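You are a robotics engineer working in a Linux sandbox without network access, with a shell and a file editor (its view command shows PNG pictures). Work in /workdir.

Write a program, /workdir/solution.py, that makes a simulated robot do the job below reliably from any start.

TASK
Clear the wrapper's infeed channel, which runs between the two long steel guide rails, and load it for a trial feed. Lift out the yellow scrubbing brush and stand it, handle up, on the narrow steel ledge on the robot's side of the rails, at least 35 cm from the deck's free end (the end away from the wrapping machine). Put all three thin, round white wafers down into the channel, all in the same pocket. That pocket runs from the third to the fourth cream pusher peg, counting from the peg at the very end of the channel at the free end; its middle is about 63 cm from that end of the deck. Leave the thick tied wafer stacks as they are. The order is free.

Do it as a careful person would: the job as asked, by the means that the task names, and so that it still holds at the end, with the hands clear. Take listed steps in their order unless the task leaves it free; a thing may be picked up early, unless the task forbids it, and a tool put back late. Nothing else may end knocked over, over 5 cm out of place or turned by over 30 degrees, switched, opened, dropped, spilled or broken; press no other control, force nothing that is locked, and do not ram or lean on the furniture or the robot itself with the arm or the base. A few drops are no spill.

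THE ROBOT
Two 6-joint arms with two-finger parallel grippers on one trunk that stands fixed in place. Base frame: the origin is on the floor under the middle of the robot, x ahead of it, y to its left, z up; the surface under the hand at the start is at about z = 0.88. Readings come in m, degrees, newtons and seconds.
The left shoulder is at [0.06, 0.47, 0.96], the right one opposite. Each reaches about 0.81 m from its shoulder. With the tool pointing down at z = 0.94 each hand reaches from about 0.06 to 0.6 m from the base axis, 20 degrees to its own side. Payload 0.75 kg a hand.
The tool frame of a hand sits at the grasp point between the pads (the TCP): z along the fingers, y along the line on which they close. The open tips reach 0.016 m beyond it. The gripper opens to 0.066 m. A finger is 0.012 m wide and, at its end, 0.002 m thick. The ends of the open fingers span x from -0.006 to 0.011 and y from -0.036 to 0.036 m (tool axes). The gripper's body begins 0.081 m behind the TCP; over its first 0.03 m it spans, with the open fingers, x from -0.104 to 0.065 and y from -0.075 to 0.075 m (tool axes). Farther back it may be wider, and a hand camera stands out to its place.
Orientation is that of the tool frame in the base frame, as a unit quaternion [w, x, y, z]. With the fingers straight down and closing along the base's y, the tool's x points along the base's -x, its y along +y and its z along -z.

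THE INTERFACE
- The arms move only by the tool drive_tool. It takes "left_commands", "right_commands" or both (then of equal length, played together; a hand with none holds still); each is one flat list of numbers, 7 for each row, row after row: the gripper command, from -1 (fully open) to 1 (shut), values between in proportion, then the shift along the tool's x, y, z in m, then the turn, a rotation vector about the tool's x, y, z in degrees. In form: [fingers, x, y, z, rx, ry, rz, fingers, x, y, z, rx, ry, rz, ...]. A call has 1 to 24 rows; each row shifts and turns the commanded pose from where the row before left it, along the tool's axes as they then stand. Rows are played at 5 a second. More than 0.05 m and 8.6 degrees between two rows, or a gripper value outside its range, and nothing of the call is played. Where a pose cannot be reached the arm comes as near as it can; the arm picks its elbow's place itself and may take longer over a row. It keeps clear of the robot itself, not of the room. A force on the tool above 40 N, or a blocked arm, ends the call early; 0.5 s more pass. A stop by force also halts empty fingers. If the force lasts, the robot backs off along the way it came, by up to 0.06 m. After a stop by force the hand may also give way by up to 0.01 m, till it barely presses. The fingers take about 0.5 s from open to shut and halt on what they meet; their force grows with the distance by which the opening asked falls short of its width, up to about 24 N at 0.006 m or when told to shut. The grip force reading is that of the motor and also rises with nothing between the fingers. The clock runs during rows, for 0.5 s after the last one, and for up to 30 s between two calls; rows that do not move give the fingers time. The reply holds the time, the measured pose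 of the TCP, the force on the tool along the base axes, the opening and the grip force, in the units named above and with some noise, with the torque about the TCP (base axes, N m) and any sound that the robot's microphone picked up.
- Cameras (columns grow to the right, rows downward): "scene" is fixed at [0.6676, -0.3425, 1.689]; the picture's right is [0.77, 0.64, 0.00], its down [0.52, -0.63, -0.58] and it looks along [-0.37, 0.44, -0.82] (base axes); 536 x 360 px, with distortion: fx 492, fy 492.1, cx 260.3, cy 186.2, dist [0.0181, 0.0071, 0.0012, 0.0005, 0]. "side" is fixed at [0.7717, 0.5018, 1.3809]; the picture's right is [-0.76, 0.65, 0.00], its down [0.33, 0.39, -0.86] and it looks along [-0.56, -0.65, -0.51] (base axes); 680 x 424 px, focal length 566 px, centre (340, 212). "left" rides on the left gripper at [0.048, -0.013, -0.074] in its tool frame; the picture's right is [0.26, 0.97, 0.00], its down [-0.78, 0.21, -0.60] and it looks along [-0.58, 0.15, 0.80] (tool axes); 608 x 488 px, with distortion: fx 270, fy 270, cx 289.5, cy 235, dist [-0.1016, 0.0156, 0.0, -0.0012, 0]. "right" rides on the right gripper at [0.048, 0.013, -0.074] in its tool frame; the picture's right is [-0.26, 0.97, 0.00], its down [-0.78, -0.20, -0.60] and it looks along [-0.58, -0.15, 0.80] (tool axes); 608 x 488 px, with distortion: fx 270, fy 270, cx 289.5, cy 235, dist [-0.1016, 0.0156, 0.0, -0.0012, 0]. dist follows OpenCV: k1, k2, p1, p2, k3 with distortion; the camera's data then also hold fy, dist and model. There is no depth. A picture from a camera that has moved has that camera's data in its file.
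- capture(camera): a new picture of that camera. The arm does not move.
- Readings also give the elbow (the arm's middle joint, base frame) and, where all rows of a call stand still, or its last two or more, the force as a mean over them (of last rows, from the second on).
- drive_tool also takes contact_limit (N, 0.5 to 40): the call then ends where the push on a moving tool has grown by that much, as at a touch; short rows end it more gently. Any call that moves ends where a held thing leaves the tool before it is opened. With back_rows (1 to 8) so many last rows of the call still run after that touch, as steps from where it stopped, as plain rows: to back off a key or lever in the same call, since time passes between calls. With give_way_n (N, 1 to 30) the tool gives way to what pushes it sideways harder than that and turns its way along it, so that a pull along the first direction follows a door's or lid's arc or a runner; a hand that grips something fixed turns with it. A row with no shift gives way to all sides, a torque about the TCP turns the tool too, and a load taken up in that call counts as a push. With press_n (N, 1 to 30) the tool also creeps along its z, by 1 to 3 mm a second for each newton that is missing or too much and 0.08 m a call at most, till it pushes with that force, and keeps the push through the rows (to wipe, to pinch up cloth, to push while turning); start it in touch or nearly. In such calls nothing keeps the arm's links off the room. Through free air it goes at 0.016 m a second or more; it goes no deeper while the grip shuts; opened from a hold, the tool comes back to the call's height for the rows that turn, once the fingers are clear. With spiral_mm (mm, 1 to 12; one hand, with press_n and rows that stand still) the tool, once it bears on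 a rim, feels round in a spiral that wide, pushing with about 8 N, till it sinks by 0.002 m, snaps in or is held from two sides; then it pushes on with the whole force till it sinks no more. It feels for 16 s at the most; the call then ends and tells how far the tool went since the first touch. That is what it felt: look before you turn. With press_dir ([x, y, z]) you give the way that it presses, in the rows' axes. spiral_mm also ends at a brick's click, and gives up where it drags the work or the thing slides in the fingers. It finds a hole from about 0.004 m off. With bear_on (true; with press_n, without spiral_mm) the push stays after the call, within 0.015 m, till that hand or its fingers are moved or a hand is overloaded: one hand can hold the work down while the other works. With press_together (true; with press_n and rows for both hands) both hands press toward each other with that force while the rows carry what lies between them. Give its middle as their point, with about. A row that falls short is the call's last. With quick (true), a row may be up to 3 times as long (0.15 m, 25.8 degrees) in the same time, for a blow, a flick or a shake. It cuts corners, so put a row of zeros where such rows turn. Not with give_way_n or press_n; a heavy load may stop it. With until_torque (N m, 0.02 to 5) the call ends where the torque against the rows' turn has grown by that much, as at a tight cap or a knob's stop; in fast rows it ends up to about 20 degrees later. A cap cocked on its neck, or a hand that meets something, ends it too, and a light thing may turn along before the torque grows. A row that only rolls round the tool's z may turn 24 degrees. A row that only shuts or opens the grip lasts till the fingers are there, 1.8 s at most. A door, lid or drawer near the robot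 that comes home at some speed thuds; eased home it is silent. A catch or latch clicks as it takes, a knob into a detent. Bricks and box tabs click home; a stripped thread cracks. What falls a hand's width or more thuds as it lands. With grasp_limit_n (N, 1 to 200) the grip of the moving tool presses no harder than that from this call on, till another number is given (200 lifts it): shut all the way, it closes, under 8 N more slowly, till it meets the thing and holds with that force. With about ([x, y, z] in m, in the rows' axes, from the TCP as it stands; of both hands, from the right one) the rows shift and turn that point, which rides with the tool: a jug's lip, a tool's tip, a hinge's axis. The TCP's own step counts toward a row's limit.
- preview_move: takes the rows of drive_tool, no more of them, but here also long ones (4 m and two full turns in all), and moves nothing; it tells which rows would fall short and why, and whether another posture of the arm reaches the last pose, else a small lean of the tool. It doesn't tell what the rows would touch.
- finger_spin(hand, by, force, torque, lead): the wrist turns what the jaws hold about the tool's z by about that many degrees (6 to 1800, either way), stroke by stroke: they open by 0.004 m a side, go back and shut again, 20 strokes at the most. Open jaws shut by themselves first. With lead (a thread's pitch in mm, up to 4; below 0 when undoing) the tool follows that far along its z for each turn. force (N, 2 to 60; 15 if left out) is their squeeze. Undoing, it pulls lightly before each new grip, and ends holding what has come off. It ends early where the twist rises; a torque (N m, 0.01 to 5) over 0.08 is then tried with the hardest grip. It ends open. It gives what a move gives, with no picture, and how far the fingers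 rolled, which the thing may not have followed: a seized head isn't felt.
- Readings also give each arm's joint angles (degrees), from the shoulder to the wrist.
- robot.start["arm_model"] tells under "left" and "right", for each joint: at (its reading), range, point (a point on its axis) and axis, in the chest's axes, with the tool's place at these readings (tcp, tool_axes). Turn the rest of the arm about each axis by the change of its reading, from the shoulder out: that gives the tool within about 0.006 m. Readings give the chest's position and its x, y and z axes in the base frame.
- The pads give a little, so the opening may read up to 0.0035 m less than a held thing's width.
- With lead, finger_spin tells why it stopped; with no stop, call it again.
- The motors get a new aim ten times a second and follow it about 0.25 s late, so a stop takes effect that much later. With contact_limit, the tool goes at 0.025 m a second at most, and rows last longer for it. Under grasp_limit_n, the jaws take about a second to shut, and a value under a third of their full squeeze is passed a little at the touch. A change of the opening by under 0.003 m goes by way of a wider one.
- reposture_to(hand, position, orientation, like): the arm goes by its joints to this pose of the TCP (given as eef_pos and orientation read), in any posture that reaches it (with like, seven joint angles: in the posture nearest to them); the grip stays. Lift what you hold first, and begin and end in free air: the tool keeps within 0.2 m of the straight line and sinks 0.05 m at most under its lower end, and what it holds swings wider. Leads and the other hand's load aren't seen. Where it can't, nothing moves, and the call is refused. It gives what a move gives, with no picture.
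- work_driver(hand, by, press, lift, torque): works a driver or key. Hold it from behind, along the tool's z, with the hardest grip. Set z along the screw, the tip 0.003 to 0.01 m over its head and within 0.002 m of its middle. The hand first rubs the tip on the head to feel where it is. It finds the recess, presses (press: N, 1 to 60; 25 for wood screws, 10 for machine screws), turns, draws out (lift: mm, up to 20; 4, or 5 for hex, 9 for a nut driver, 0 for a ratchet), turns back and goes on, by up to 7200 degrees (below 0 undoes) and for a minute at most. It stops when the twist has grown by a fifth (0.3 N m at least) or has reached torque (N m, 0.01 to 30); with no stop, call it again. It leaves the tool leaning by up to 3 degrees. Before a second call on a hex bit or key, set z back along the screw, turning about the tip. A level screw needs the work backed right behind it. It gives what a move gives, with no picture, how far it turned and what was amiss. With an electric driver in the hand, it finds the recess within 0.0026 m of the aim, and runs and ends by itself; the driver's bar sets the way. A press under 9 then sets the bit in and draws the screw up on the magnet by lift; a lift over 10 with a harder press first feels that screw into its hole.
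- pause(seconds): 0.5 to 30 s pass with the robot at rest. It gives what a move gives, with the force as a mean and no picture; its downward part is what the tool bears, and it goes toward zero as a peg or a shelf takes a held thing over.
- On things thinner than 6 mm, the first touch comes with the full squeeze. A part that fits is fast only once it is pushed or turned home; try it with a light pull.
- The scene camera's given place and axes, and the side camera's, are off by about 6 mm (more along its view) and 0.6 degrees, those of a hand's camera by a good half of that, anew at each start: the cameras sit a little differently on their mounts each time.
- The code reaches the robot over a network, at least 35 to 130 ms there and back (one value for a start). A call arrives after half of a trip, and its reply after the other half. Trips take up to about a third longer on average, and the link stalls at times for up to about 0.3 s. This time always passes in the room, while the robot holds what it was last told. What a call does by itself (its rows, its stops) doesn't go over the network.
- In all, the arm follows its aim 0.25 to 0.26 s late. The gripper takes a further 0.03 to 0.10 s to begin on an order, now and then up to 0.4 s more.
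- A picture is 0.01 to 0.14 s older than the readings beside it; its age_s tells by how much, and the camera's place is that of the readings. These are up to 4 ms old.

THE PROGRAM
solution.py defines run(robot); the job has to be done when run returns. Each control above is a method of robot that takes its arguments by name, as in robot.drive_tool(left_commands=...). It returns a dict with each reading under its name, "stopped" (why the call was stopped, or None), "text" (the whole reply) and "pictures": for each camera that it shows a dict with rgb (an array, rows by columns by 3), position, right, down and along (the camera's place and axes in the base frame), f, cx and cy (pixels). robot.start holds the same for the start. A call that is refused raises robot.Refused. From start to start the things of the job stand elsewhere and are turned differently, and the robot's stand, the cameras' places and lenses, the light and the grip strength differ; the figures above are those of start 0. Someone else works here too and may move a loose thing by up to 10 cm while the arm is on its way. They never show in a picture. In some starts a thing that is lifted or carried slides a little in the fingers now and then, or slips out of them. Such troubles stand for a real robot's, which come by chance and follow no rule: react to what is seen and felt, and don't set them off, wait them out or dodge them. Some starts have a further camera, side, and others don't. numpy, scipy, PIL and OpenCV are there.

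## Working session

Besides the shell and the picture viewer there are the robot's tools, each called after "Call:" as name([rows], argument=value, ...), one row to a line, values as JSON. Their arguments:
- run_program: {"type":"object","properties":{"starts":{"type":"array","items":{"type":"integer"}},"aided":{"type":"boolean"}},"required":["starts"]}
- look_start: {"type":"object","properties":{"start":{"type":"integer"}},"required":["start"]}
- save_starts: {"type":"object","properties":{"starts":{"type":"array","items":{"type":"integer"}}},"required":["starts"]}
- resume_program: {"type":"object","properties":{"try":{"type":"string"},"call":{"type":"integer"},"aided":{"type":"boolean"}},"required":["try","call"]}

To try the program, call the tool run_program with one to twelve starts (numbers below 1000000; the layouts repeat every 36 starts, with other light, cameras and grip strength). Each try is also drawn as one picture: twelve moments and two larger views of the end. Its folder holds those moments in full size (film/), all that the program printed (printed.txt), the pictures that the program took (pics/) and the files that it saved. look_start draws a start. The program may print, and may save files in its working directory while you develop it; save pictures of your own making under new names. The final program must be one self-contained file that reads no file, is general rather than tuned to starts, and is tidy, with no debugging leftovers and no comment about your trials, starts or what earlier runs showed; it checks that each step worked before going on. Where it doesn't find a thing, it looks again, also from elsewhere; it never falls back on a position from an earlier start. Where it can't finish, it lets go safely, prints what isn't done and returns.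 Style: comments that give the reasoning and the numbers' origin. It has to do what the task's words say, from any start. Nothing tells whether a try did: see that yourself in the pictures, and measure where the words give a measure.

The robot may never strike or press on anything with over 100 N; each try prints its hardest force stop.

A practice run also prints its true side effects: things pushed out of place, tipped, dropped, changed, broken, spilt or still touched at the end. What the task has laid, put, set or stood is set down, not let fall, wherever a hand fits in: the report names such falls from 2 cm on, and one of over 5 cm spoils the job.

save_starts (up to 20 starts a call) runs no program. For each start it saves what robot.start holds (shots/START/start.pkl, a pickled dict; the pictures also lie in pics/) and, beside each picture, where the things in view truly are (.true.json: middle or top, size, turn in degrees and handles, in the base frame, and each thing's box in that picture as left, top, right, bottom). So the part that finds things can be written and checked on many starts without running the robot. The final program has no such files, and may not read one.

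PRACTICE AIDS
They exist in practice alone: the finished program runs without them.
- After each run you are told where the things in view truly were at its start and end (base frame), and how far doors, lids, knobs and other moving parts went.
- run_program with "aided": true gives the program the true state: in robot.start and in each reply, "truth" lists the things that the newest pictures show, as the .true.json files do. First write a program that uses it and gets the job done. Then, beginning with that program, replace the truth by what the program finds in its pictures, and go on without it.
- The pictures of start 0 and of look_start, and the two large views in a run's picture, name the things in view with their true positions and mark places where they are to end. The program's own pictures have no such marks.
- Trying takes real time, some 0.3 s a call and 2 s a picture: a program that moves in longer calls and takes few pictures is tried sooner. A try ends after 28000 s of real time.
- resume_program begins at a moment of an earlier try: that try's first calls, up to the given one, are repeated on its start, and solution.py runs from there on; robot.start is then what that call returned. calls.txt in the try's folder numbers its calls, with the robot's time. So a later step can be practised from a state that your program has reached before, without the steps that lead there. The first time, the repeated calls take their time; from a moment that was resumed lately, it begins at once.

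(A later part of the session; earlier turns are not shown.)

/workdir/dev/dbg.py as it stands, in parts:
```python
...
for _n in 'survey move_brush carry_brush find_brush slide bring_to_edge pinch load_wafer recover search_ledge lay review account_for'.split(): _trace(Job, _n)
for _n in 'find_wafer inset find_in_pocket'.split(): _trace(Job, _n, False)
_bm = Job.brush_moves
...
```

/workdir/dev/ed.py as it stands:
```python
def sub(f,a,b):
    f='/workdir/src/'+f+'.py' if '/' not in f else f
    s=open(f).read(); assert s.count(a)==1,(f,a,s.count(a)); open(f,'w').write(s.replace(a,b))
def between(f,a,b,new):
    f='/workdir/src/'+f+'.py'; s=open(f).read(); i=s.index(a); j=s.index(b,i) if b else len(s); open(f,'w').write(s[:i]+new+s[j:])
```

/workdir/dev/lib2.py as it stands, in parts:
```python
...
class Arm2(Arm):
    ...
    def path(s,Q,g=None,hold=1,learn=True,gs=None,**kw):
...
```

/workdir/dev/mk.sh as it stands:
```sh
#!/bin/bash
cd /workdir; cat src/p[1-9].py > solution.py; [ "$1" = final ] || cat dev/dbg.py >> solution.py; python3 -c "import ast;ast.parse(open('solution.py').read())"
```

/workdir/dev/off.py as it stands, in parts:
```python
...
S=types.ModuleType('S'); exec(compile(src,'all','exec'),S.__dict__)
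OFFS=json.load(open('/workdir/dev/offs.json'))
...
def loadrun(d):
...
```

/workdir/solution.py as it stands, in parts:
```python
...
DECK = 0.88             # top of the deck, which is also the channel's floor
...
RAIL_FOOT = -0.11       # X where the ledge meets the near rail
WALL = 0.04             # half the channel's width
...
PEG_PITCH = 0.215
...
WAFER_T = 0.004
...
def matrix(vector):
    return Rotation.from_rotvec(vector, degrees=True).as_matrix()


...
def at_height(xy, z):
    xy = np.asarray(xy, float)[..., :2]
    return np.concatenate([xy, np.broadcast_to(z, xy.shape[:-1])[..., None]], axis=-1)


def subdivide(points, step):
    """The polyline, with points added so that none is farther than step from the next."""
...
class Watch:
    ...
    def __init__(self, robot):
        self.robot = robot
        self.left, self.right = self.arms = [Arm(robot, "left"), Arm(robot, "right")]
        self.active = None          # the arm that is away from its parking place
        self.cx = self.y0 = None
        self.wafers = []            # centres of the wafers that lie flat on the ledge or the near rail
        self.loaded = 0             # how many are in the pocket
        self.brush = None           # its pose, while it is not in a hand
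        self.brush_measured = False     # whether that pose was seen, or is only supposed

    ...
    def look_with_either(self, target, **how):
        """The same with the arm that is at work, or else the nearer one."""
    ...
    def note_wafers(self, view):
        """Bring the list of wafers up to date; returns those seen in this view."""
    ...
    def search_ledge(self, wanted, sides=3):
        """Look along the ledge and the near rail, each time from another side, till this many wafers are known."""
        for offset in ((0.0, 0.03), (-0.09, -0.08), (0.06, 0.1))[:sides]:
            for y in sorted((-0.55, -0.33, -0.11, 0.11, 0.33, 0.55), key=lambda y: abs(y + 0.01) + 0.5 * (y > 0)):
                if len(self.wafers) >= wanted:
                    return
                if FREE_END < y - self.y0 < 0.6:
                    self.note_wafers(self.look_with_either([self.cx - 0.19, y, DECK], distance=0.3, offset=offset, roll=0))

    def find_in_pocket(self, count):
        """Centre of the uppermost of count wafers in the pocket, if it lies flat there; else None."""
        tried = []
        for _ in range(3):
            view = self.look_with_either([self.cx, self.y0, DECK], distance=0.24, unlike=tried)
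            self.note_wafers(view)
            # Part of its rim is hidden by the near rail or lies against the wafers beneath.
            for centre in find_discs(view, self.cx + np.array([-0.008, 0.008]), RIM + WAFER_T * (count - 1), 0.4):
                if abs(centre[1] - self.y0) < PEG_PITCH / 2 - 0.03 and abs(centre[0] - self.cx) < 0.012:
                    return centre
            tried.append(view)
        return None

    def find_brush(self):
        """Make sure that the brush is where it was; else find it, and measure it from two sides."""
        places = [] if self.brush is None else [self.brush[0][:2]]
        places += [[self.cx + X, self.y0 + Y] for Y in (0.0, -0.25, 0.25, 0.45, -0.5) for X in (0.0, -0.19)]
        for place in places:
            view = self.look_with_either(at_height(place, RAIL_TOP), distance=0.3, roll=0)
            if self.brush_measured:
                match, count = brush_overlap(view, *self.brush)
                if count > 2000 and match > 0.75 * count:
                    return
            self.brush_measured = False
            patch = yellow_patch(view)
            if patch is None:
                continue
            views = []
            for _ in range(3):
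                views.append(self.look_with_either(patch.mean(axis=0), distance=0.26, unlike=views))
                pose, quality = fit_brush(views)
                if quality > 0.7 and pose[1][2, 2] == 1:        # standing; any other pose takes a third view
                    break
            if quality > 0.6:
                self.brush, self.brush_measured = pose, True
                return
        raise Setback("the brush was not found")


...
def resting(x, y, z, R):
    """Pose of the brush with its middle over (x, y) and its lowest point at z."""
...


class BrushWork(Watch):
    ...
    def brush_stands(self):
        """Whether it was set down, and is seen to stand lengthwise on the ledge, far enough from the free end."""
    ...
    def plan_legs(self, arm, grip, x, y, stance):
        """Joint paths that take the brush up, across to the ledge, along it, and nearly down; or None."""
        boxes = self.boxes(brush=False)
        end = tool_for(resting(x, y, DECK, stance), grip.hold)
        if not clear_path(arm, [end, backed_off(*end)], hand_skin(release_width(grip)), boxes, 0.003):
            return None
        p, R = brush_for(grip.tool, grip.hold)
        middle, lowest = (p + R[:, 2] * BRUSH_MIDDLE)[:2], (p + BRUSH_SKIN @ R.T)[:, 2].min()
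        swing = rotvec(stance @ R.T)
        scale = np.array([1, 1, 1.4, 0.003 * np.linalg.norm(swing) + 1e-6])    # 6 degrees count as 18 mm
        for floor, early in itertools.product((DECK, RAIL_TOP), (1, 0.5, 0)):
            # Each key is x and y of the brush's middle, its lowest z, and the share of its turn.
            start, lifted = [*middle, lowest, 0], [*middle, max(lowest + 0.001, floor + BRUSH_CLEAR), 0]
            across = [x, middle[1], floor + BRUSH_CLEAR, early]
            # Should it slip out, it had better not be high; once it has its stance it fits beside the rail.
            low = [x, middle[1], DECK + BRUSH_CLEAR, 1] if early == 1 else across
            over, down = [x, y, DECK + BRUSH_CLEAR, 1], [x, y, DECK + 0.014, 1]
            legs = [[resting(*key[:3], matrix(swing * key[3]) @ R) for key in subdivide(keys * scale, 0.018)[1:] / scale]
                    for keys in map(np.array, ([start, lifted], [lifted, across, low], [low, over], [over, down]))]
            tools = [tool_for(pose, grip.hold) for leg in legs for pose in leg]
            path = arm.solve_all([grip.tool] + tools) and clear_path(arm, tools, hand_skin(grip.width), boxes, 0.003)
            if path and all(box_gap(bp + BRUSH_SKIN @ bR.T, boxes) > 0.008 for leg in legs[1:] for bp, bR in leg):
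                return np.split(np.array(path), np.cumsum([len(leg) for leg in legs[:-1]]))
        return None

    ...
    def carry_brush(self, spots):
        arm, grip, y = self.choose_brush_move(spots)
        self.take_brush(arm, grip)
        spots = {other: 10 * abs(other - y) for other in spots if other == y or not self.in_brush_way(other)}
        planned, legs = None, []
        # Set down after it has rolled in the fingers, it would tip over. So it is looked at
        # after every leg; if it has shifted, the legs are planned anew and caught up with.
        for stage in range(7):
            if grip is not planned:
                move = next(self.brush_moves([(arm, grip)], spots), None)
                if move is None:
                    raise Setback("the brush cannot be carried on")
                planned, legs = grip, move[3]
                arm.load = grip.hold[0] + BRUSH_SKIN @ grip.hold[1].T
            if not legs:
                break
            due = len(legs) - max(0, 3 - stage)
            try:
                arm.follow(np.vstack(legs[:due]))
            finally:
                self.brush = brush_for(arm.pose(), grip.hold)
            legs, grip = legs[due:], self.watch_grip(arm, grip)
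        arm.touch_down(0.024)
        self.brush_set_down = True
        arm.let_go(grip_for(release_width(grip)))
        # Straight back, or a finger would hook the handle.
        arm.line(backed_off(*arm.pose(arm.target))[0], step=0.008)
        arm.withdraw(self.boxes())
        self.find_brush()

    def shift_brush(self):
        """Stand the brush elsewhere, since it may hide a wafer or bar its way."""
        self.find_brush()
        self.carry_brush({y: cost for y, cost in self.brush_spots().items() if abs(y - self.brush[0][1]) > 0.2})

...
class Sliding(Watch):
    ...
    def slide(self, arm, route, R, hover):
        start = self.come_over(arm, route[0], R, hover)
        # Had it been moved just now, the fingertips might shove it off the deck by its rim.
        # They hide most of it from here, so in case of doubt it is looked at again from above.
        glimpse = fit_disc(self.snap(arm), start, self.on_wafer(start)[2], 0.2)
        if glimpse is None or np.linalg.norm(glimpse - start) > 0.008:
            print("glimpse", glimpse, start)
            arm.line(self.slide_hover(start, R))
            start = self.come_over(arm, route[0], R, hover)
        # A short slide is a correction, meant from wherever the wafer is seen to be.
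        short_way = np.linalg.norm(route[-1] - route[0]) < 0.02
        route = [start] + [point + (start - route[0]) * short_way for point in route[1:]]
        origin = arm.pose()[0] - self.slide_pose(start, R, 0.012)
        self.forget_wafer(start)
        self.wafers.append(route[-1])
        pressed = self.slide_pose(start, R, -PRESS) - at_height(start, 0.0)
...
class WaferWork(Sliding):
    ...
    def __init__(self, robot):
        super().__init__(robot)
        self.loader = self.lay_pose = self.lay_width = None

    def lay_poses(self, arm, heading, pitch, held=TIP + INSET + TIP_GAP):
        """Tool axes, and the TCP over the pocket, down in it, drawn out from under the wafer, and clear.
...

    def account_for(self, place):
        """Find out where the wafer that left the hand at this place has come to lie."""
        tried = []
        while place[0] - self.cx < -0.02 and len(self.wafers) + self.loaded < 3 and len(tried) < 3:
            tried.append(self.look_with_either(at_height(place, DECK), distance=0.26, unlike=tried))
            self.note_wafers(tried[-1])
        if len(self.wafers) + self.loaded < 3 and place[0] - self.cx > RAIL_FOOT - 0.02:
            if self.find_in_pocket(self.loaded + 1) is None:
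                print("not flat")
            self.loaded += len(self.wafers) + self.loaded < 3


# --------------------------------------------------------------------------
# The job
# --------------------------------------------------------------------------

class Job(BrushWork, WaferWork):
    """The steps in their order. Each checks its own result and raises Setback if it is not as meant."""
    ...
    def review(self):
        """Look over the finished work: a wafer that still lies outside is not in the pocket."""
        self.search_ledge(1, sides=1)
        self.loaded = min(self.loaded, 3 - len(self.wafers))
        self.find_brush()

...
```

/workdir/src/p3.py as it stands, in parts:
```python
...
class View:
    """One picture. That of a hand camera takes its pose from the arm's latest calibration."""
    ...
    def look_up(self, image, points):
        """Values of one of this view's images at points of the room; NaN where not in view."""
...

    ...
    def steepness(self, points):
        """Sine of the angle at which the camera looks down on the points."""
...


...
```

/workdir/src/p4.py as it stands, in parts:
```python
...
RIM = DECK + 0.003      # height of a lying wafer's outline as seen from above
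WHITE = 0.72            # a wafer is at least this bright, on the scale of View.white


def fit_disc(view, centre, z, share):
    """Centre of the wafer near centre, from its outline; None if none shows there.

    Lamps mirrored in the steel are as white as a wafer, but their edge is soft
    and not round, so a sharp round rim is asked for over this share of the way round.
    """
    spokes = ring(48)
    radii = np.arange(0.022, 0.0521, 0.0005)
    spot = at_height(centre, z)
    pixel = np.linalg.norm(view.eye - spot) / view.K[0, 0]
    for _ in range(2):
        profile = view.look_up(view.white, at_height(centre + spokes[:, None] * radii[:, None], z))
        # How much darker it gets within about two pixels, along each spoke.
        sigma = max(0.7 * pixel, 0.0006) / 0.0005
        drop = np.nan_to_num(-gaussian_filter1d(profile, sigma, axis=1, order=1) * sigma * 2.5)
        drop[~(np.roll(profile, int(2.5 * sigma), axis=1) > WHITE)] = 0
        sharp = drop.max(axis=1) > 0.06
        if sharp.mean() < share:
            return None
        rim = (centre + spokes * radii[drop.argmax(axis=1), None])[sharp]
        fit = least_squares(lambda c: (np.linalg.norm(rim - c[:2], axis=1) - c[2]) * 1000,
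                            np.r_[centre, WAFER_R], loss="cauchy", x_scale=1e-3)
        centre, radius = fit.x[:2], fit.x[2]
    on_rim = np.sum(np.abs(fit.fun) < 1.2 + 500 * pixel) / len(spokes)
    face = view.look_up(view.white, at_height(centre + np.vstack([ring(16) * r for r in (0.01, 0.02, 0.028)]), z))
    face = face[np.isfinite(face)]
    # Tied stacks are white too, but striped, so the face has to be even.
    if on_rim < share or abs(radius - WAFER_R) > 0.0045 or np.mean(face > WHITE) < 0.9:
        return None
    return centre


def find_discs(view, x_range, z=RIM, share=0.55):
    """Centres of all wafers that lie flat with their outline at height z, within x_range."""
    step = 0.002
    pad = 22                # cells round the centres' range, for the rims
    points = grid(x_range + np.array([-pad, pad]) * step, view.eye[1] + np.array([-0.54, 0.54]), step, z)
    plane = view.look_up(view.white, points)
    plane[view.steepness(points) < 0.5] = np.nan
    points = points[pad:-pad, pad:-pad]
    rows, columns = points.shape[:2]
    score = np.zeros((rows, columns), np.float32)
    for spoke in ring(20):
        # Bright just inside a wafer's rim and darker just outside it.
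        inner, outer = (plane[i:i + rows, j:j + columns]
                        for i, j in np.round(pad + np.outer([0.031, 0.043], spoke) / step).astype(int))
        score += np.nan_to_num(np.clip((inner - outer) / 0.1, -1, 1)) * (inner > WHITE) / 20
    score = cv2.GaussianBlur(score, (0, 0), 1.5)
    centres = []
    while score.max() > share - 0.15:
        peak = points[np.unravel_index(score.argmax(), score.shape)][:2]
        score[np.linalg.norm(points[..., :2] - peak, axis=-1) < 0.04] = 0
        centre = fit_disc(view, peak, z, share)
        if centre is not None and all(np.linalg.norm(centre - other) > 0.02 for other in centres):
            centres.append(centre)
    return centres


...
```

View /tmp/v.png

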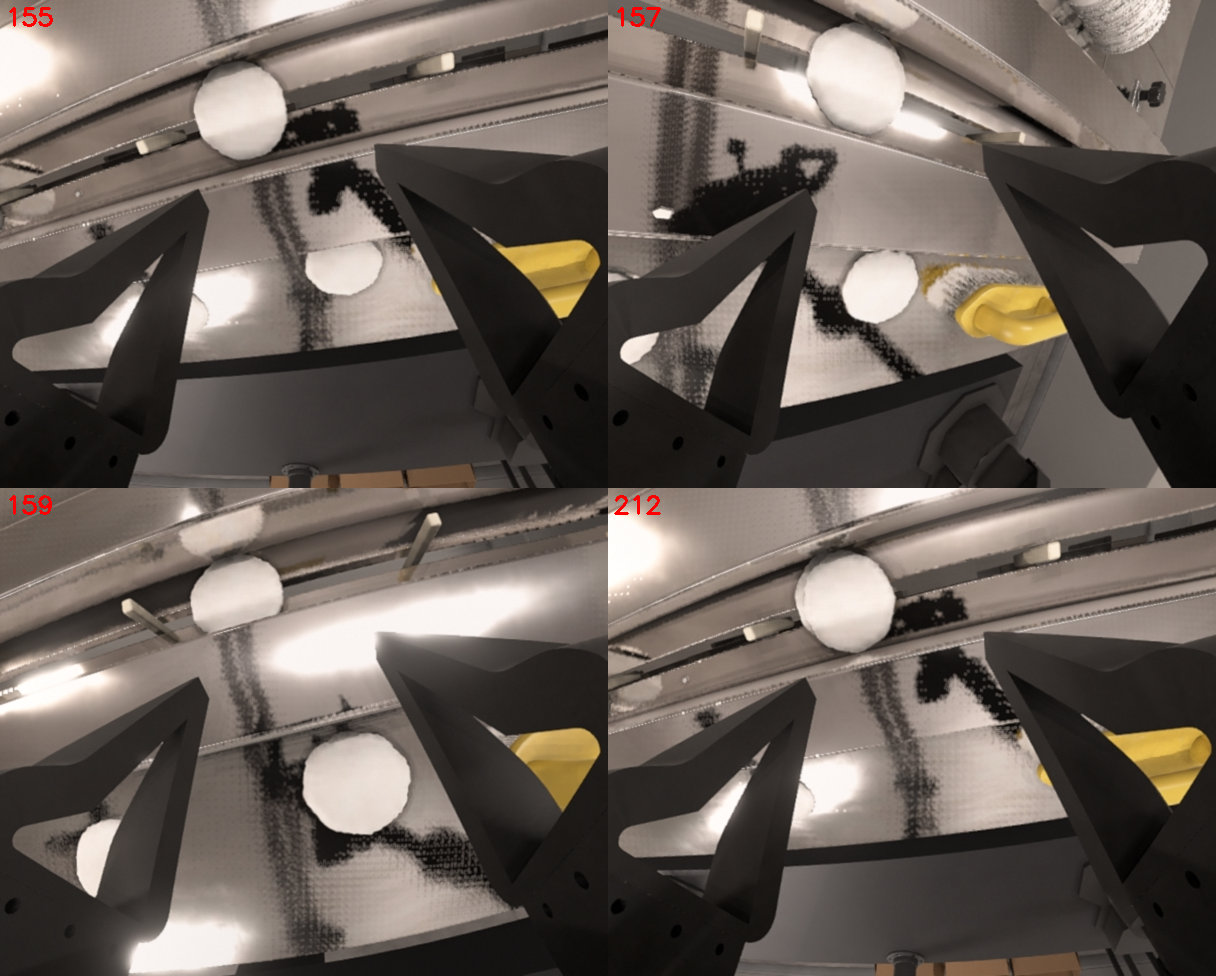

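```bash
cd /workdir && python3 - <<'P'
import sys; sys.path.insert(0,'dev')
from ed import *
sub('p4','''WHITE = 0.72            # a wafer is at least this bright, on the scale of View.white
''','''WHITE = 0.72            # a wafer is at least this bright, on the scale of View.white,
SHADED = 0.58           # or this between the rails
''')
sub('p4','def fit_disc(view, centre, z, share):','def fit_disc(view, centre, z, share, white=WHITE):')
sub('p4','axis=1) > WHITE)] = 0','axis=1) > white)] = 0')
sub('p4','np.mean(face > WHITE) < 0.9','np.mean(face > white) < 0.9')
sub('p4','def find_discs(view, x_range, z=RIM, share=0.55):','def find_discs(view, x_range, z=RIM, share=0.55, white=WHITE):')
sub('p4','(inner > WHITE) / 20','(inner > white) / 20')
sub('p4','fit_disc(view, peak, z, share)','fit_disc(view, peak, z, share, white)')
P
cd dev; cat > t24.py <<'P'
from off import *
import collections
C=collections.Counter()
for d in sorted(glob.glob('/workdir/runs/02[12]*')+glob.glob('/workdir/runs/017*')):
    J,V,log=loadrun(d); s=int(d.split('start')[1]); cx,y0=OFFS[str(s%36)]
    for n,v in V.items():
        if not v.arm or v.width<0.06 or v.truth is None or n<38: continue
        if v.steepness(np.array([J.cx,J.y0,.88]))<0.8 or not np.isfinite(v.look_up(v.white,np.array([[J.cx,J.y0,.88]])))[0]: continue
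        k=sum(t['name']=='single sago wafer' and abs(t['centre'][0]-cx)<0.02 for t in v.truth)
        for w in (0.72,0.64,0.58,0.5):
            f=[c for c in S.find_discs(v,J.cx+np.array([-.008,.008]),S.RIM+0.004*max(k-1,0),0.4,w) if abs(c[1]-J.y0)<0.078 and abs(c[0]-J.cx)<0.012]
            C[(w,min(k,1),bool(f))]+=1
print(sorted(C.items()))
P
python3 t24.py
```

```text
[((0.5, 0, False), 52), ((0.5, 1, False), 6), ((0.5, 1, True), 55), ((0.58, 0, False), 52), ((0.58, 1, False), 4), ((0.58, 1, True), 57), ((0.64, 0, False), 52), ((0.64, 1, False), 6), ((0.64, 1, True), 55), ((0.72, 0, False), 52), ((0.72, 1, False), 21), ((0.72, 1, True), 40)]
```

```bash
cd /workdir && python3 - <<'P'
import sys; sys.path.insert(0,'dev')
from ed import *
between('p6','    def find_in_pocket(self','    def find_brush(self','''    def lies_in_pocket(self, count):
        """Whether the uppermost of count wafers is seen to lie flat in the pocket."""
        tried = []
        for _ in range(3):
            view = self.look_with_either([self.cx, self.y0, DECK], distance=0.24, unlike=tried)
            self.note_wafers(view)
            # Part of its rim is hidden by the near rail or lies against the wafers beneath.
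            centres = find_discs(view, self.cx + np.array([-0.008, 0.008]),
                                 RIM + WAFER_T * (count - 1), 0.4, SHADED)
            if any(abs(x - self.cx) < 0.012 and abs(y - self.y0) < PEG_PITCH / 2 - 0.03 for x, y in centres):
                return True
            tried.append(view)
        return False

''')
sub('p8','''            print("glimpse", glimpse, start)
''','')
sub('p8','''        self.loader = self.lay_pose = self.lay_width = None
''','''        self.loader = self.lay_pose = self.lay_width = None
        self.pile_seen = False      # whether the wafer laid last was seen to lie flat in the pocket
''')
between('p8','    def account_for(self',None,'''    def account_for(self, place):
        """Find out where the wafer that left the hand at this place has come to lie."""
        def missing():
            return len(self.wafers) + self.loaded < 3

        X, tried = place[0] - self.cx, []
        # Short of the channel's middle, it may have stayed on the near rail or on the ledge.
        while X < -WALL / 2 and missing() and len(tried) < 3:
            tried.append(self.look_with_either(at_height(place, DECK), distance=0.26, unlike=tried))
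            self.note_wafers(tried[-1])
        if X > RAIL_FOOT - 0.02 and missing():
            self.pile_seen = self.lies_in_pocket(self.loaded + 1)
            if not self.pile_seen:
                self.search_ledge(3 - self.loaded, sides=1)
            # One that is nowhere outside is taken to be in the pocket, so that the next is laid above it.
            self.loaded += missing()
''')
sub('p9','''        self.find_brush()

    def left_to_do(self):
        left = [] if self.brush_stands() else ["the brush does not stand on the ledge"]
        return left + ([] if self.loaded == 3 else [f"{3 - self.loaded} of the wafers are not in the pocket"])
''','''        if self.loaded and not self.pile_seen:
            self.pile_seen = self.lies_in_pocket(self.loaded)
        self.find_brush()

    def left_to_do(self):
        left = []
        if not self.brush_stands():
            left.append("the brush has not been stood on the ledge")
        if self.loaded < 3:
            left.append(f"the pocket lacks {3 - self.loaded} of the three wafers")
        if self.loaded and not self.pile_seen:
            left.append("the wafer laid last was not seen to lie flat in the pocket")
        return left
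''')
sub('dev/dbg.py','find_wafer inset find_in_pocket','find_wafer inset lies_in_pocket')
P
dev/mk.sh final; python3 -m pyflakes solution.py 2>&1 | head; awk 'length>110' solution.py | wc -l;  awk 'length>120{print FNR": "length}' solution.py; for w in $(grep -oE "^[A-Z_]+ =" solution.py | tr -d ' ='; grep -oE "def [a-z_]+" solution.py | cut -c5-); do c=$(grep -cw "$w" solution.py); [ $c -lt 2 ] && echo "unused $w"; done
```

```text
python3.13: No module named pyflakes
33
1147: 123
1355: 121
```

```bash
cd /workdir && python3 - <<'P'
import sys; sys.path.insert(0,'dev')
from ed import *
sub('p8','''        def missing():
            return len(self.wafers) + self.loaded < 3

        X, tried = place[0] - self.cx, []
''','''        def missing():
            return len(self.wafers) < max(known + 1, 3 - self.loaded)

        X, known, tried = place[0] - self.cx, len(self.wafers), []
''')
sub('p9','''        self.search_ledge(1, sides=1)
''','''        self.wafers = []
        self.search_ledge(1, sides=1)
''')
sub('p6','''                    self.note_wafers(self.look_with_either([self.cx - 0.19, y, DECK], distance=0.3, offset=offset, roll=0))
''','''                    target = [self.cx - 0.19, y, DECK]
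                    self.note_wafers(self.look_with_either(target, distance=0.3, offset=offset, roll=0))
''')
sub('p7','''            legs = [[resting(*key[:3], matrix(swing * key[3]) @ R) for key in subdivide(keys * scale, 0.018)[1:] / scale]
''','''            legs = [[resting(*key[:3], matrix(swing * key[3]) @ R)
                     for key in subdivide(keys * scale, 0.018)[1:] / scale]
''')
P
dev/mk.sh final; awk 'length>116{print FNR": "$0}' solution.py; grep -n -i -E "trial|start [0-9]|earlier run|debug|TODO" solution.py
```

```text
1311:                         cost = (150 * (0.078 - spare - opening) + abs(lean) / 100 + abs(slant) / 20 - tool[2, 0] / 4)
1360:             path = arm.solve_all([grip.tool] + tools) and clear_path(arm, tools, hand_skin(grip.width), boxes, 0.003)
1379:         poses = [(p - R[:, 2] * 0.06 + UP * 0.02, R), (p, R), (p + UP * (floor + BRUSH_CLEAR - points[:, 2].min()), R)]
1504:         return at_height(centre + shift - weights @ corners[:, :2] / weights.sum(), level + WAFER_T + height - lowest)
1519:                 cost = 0.4 * np.abs(ends[0] - arm.q).max() + 1.5 * (90 - pitch) + 0.3 * abs(ends[0][3]) + 3 * stretch
1535:             routes = [[wafer, goal]] + [[wafer, np.array([x, wafer[1]]), np.array([x, goal[1]]), goal] for x in lanes]
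1734:             result = self.slide_to(wafer, [goal + [0.004, 0] for goal in itertools.islice(self.pinch_places(wafer), 9)])
```

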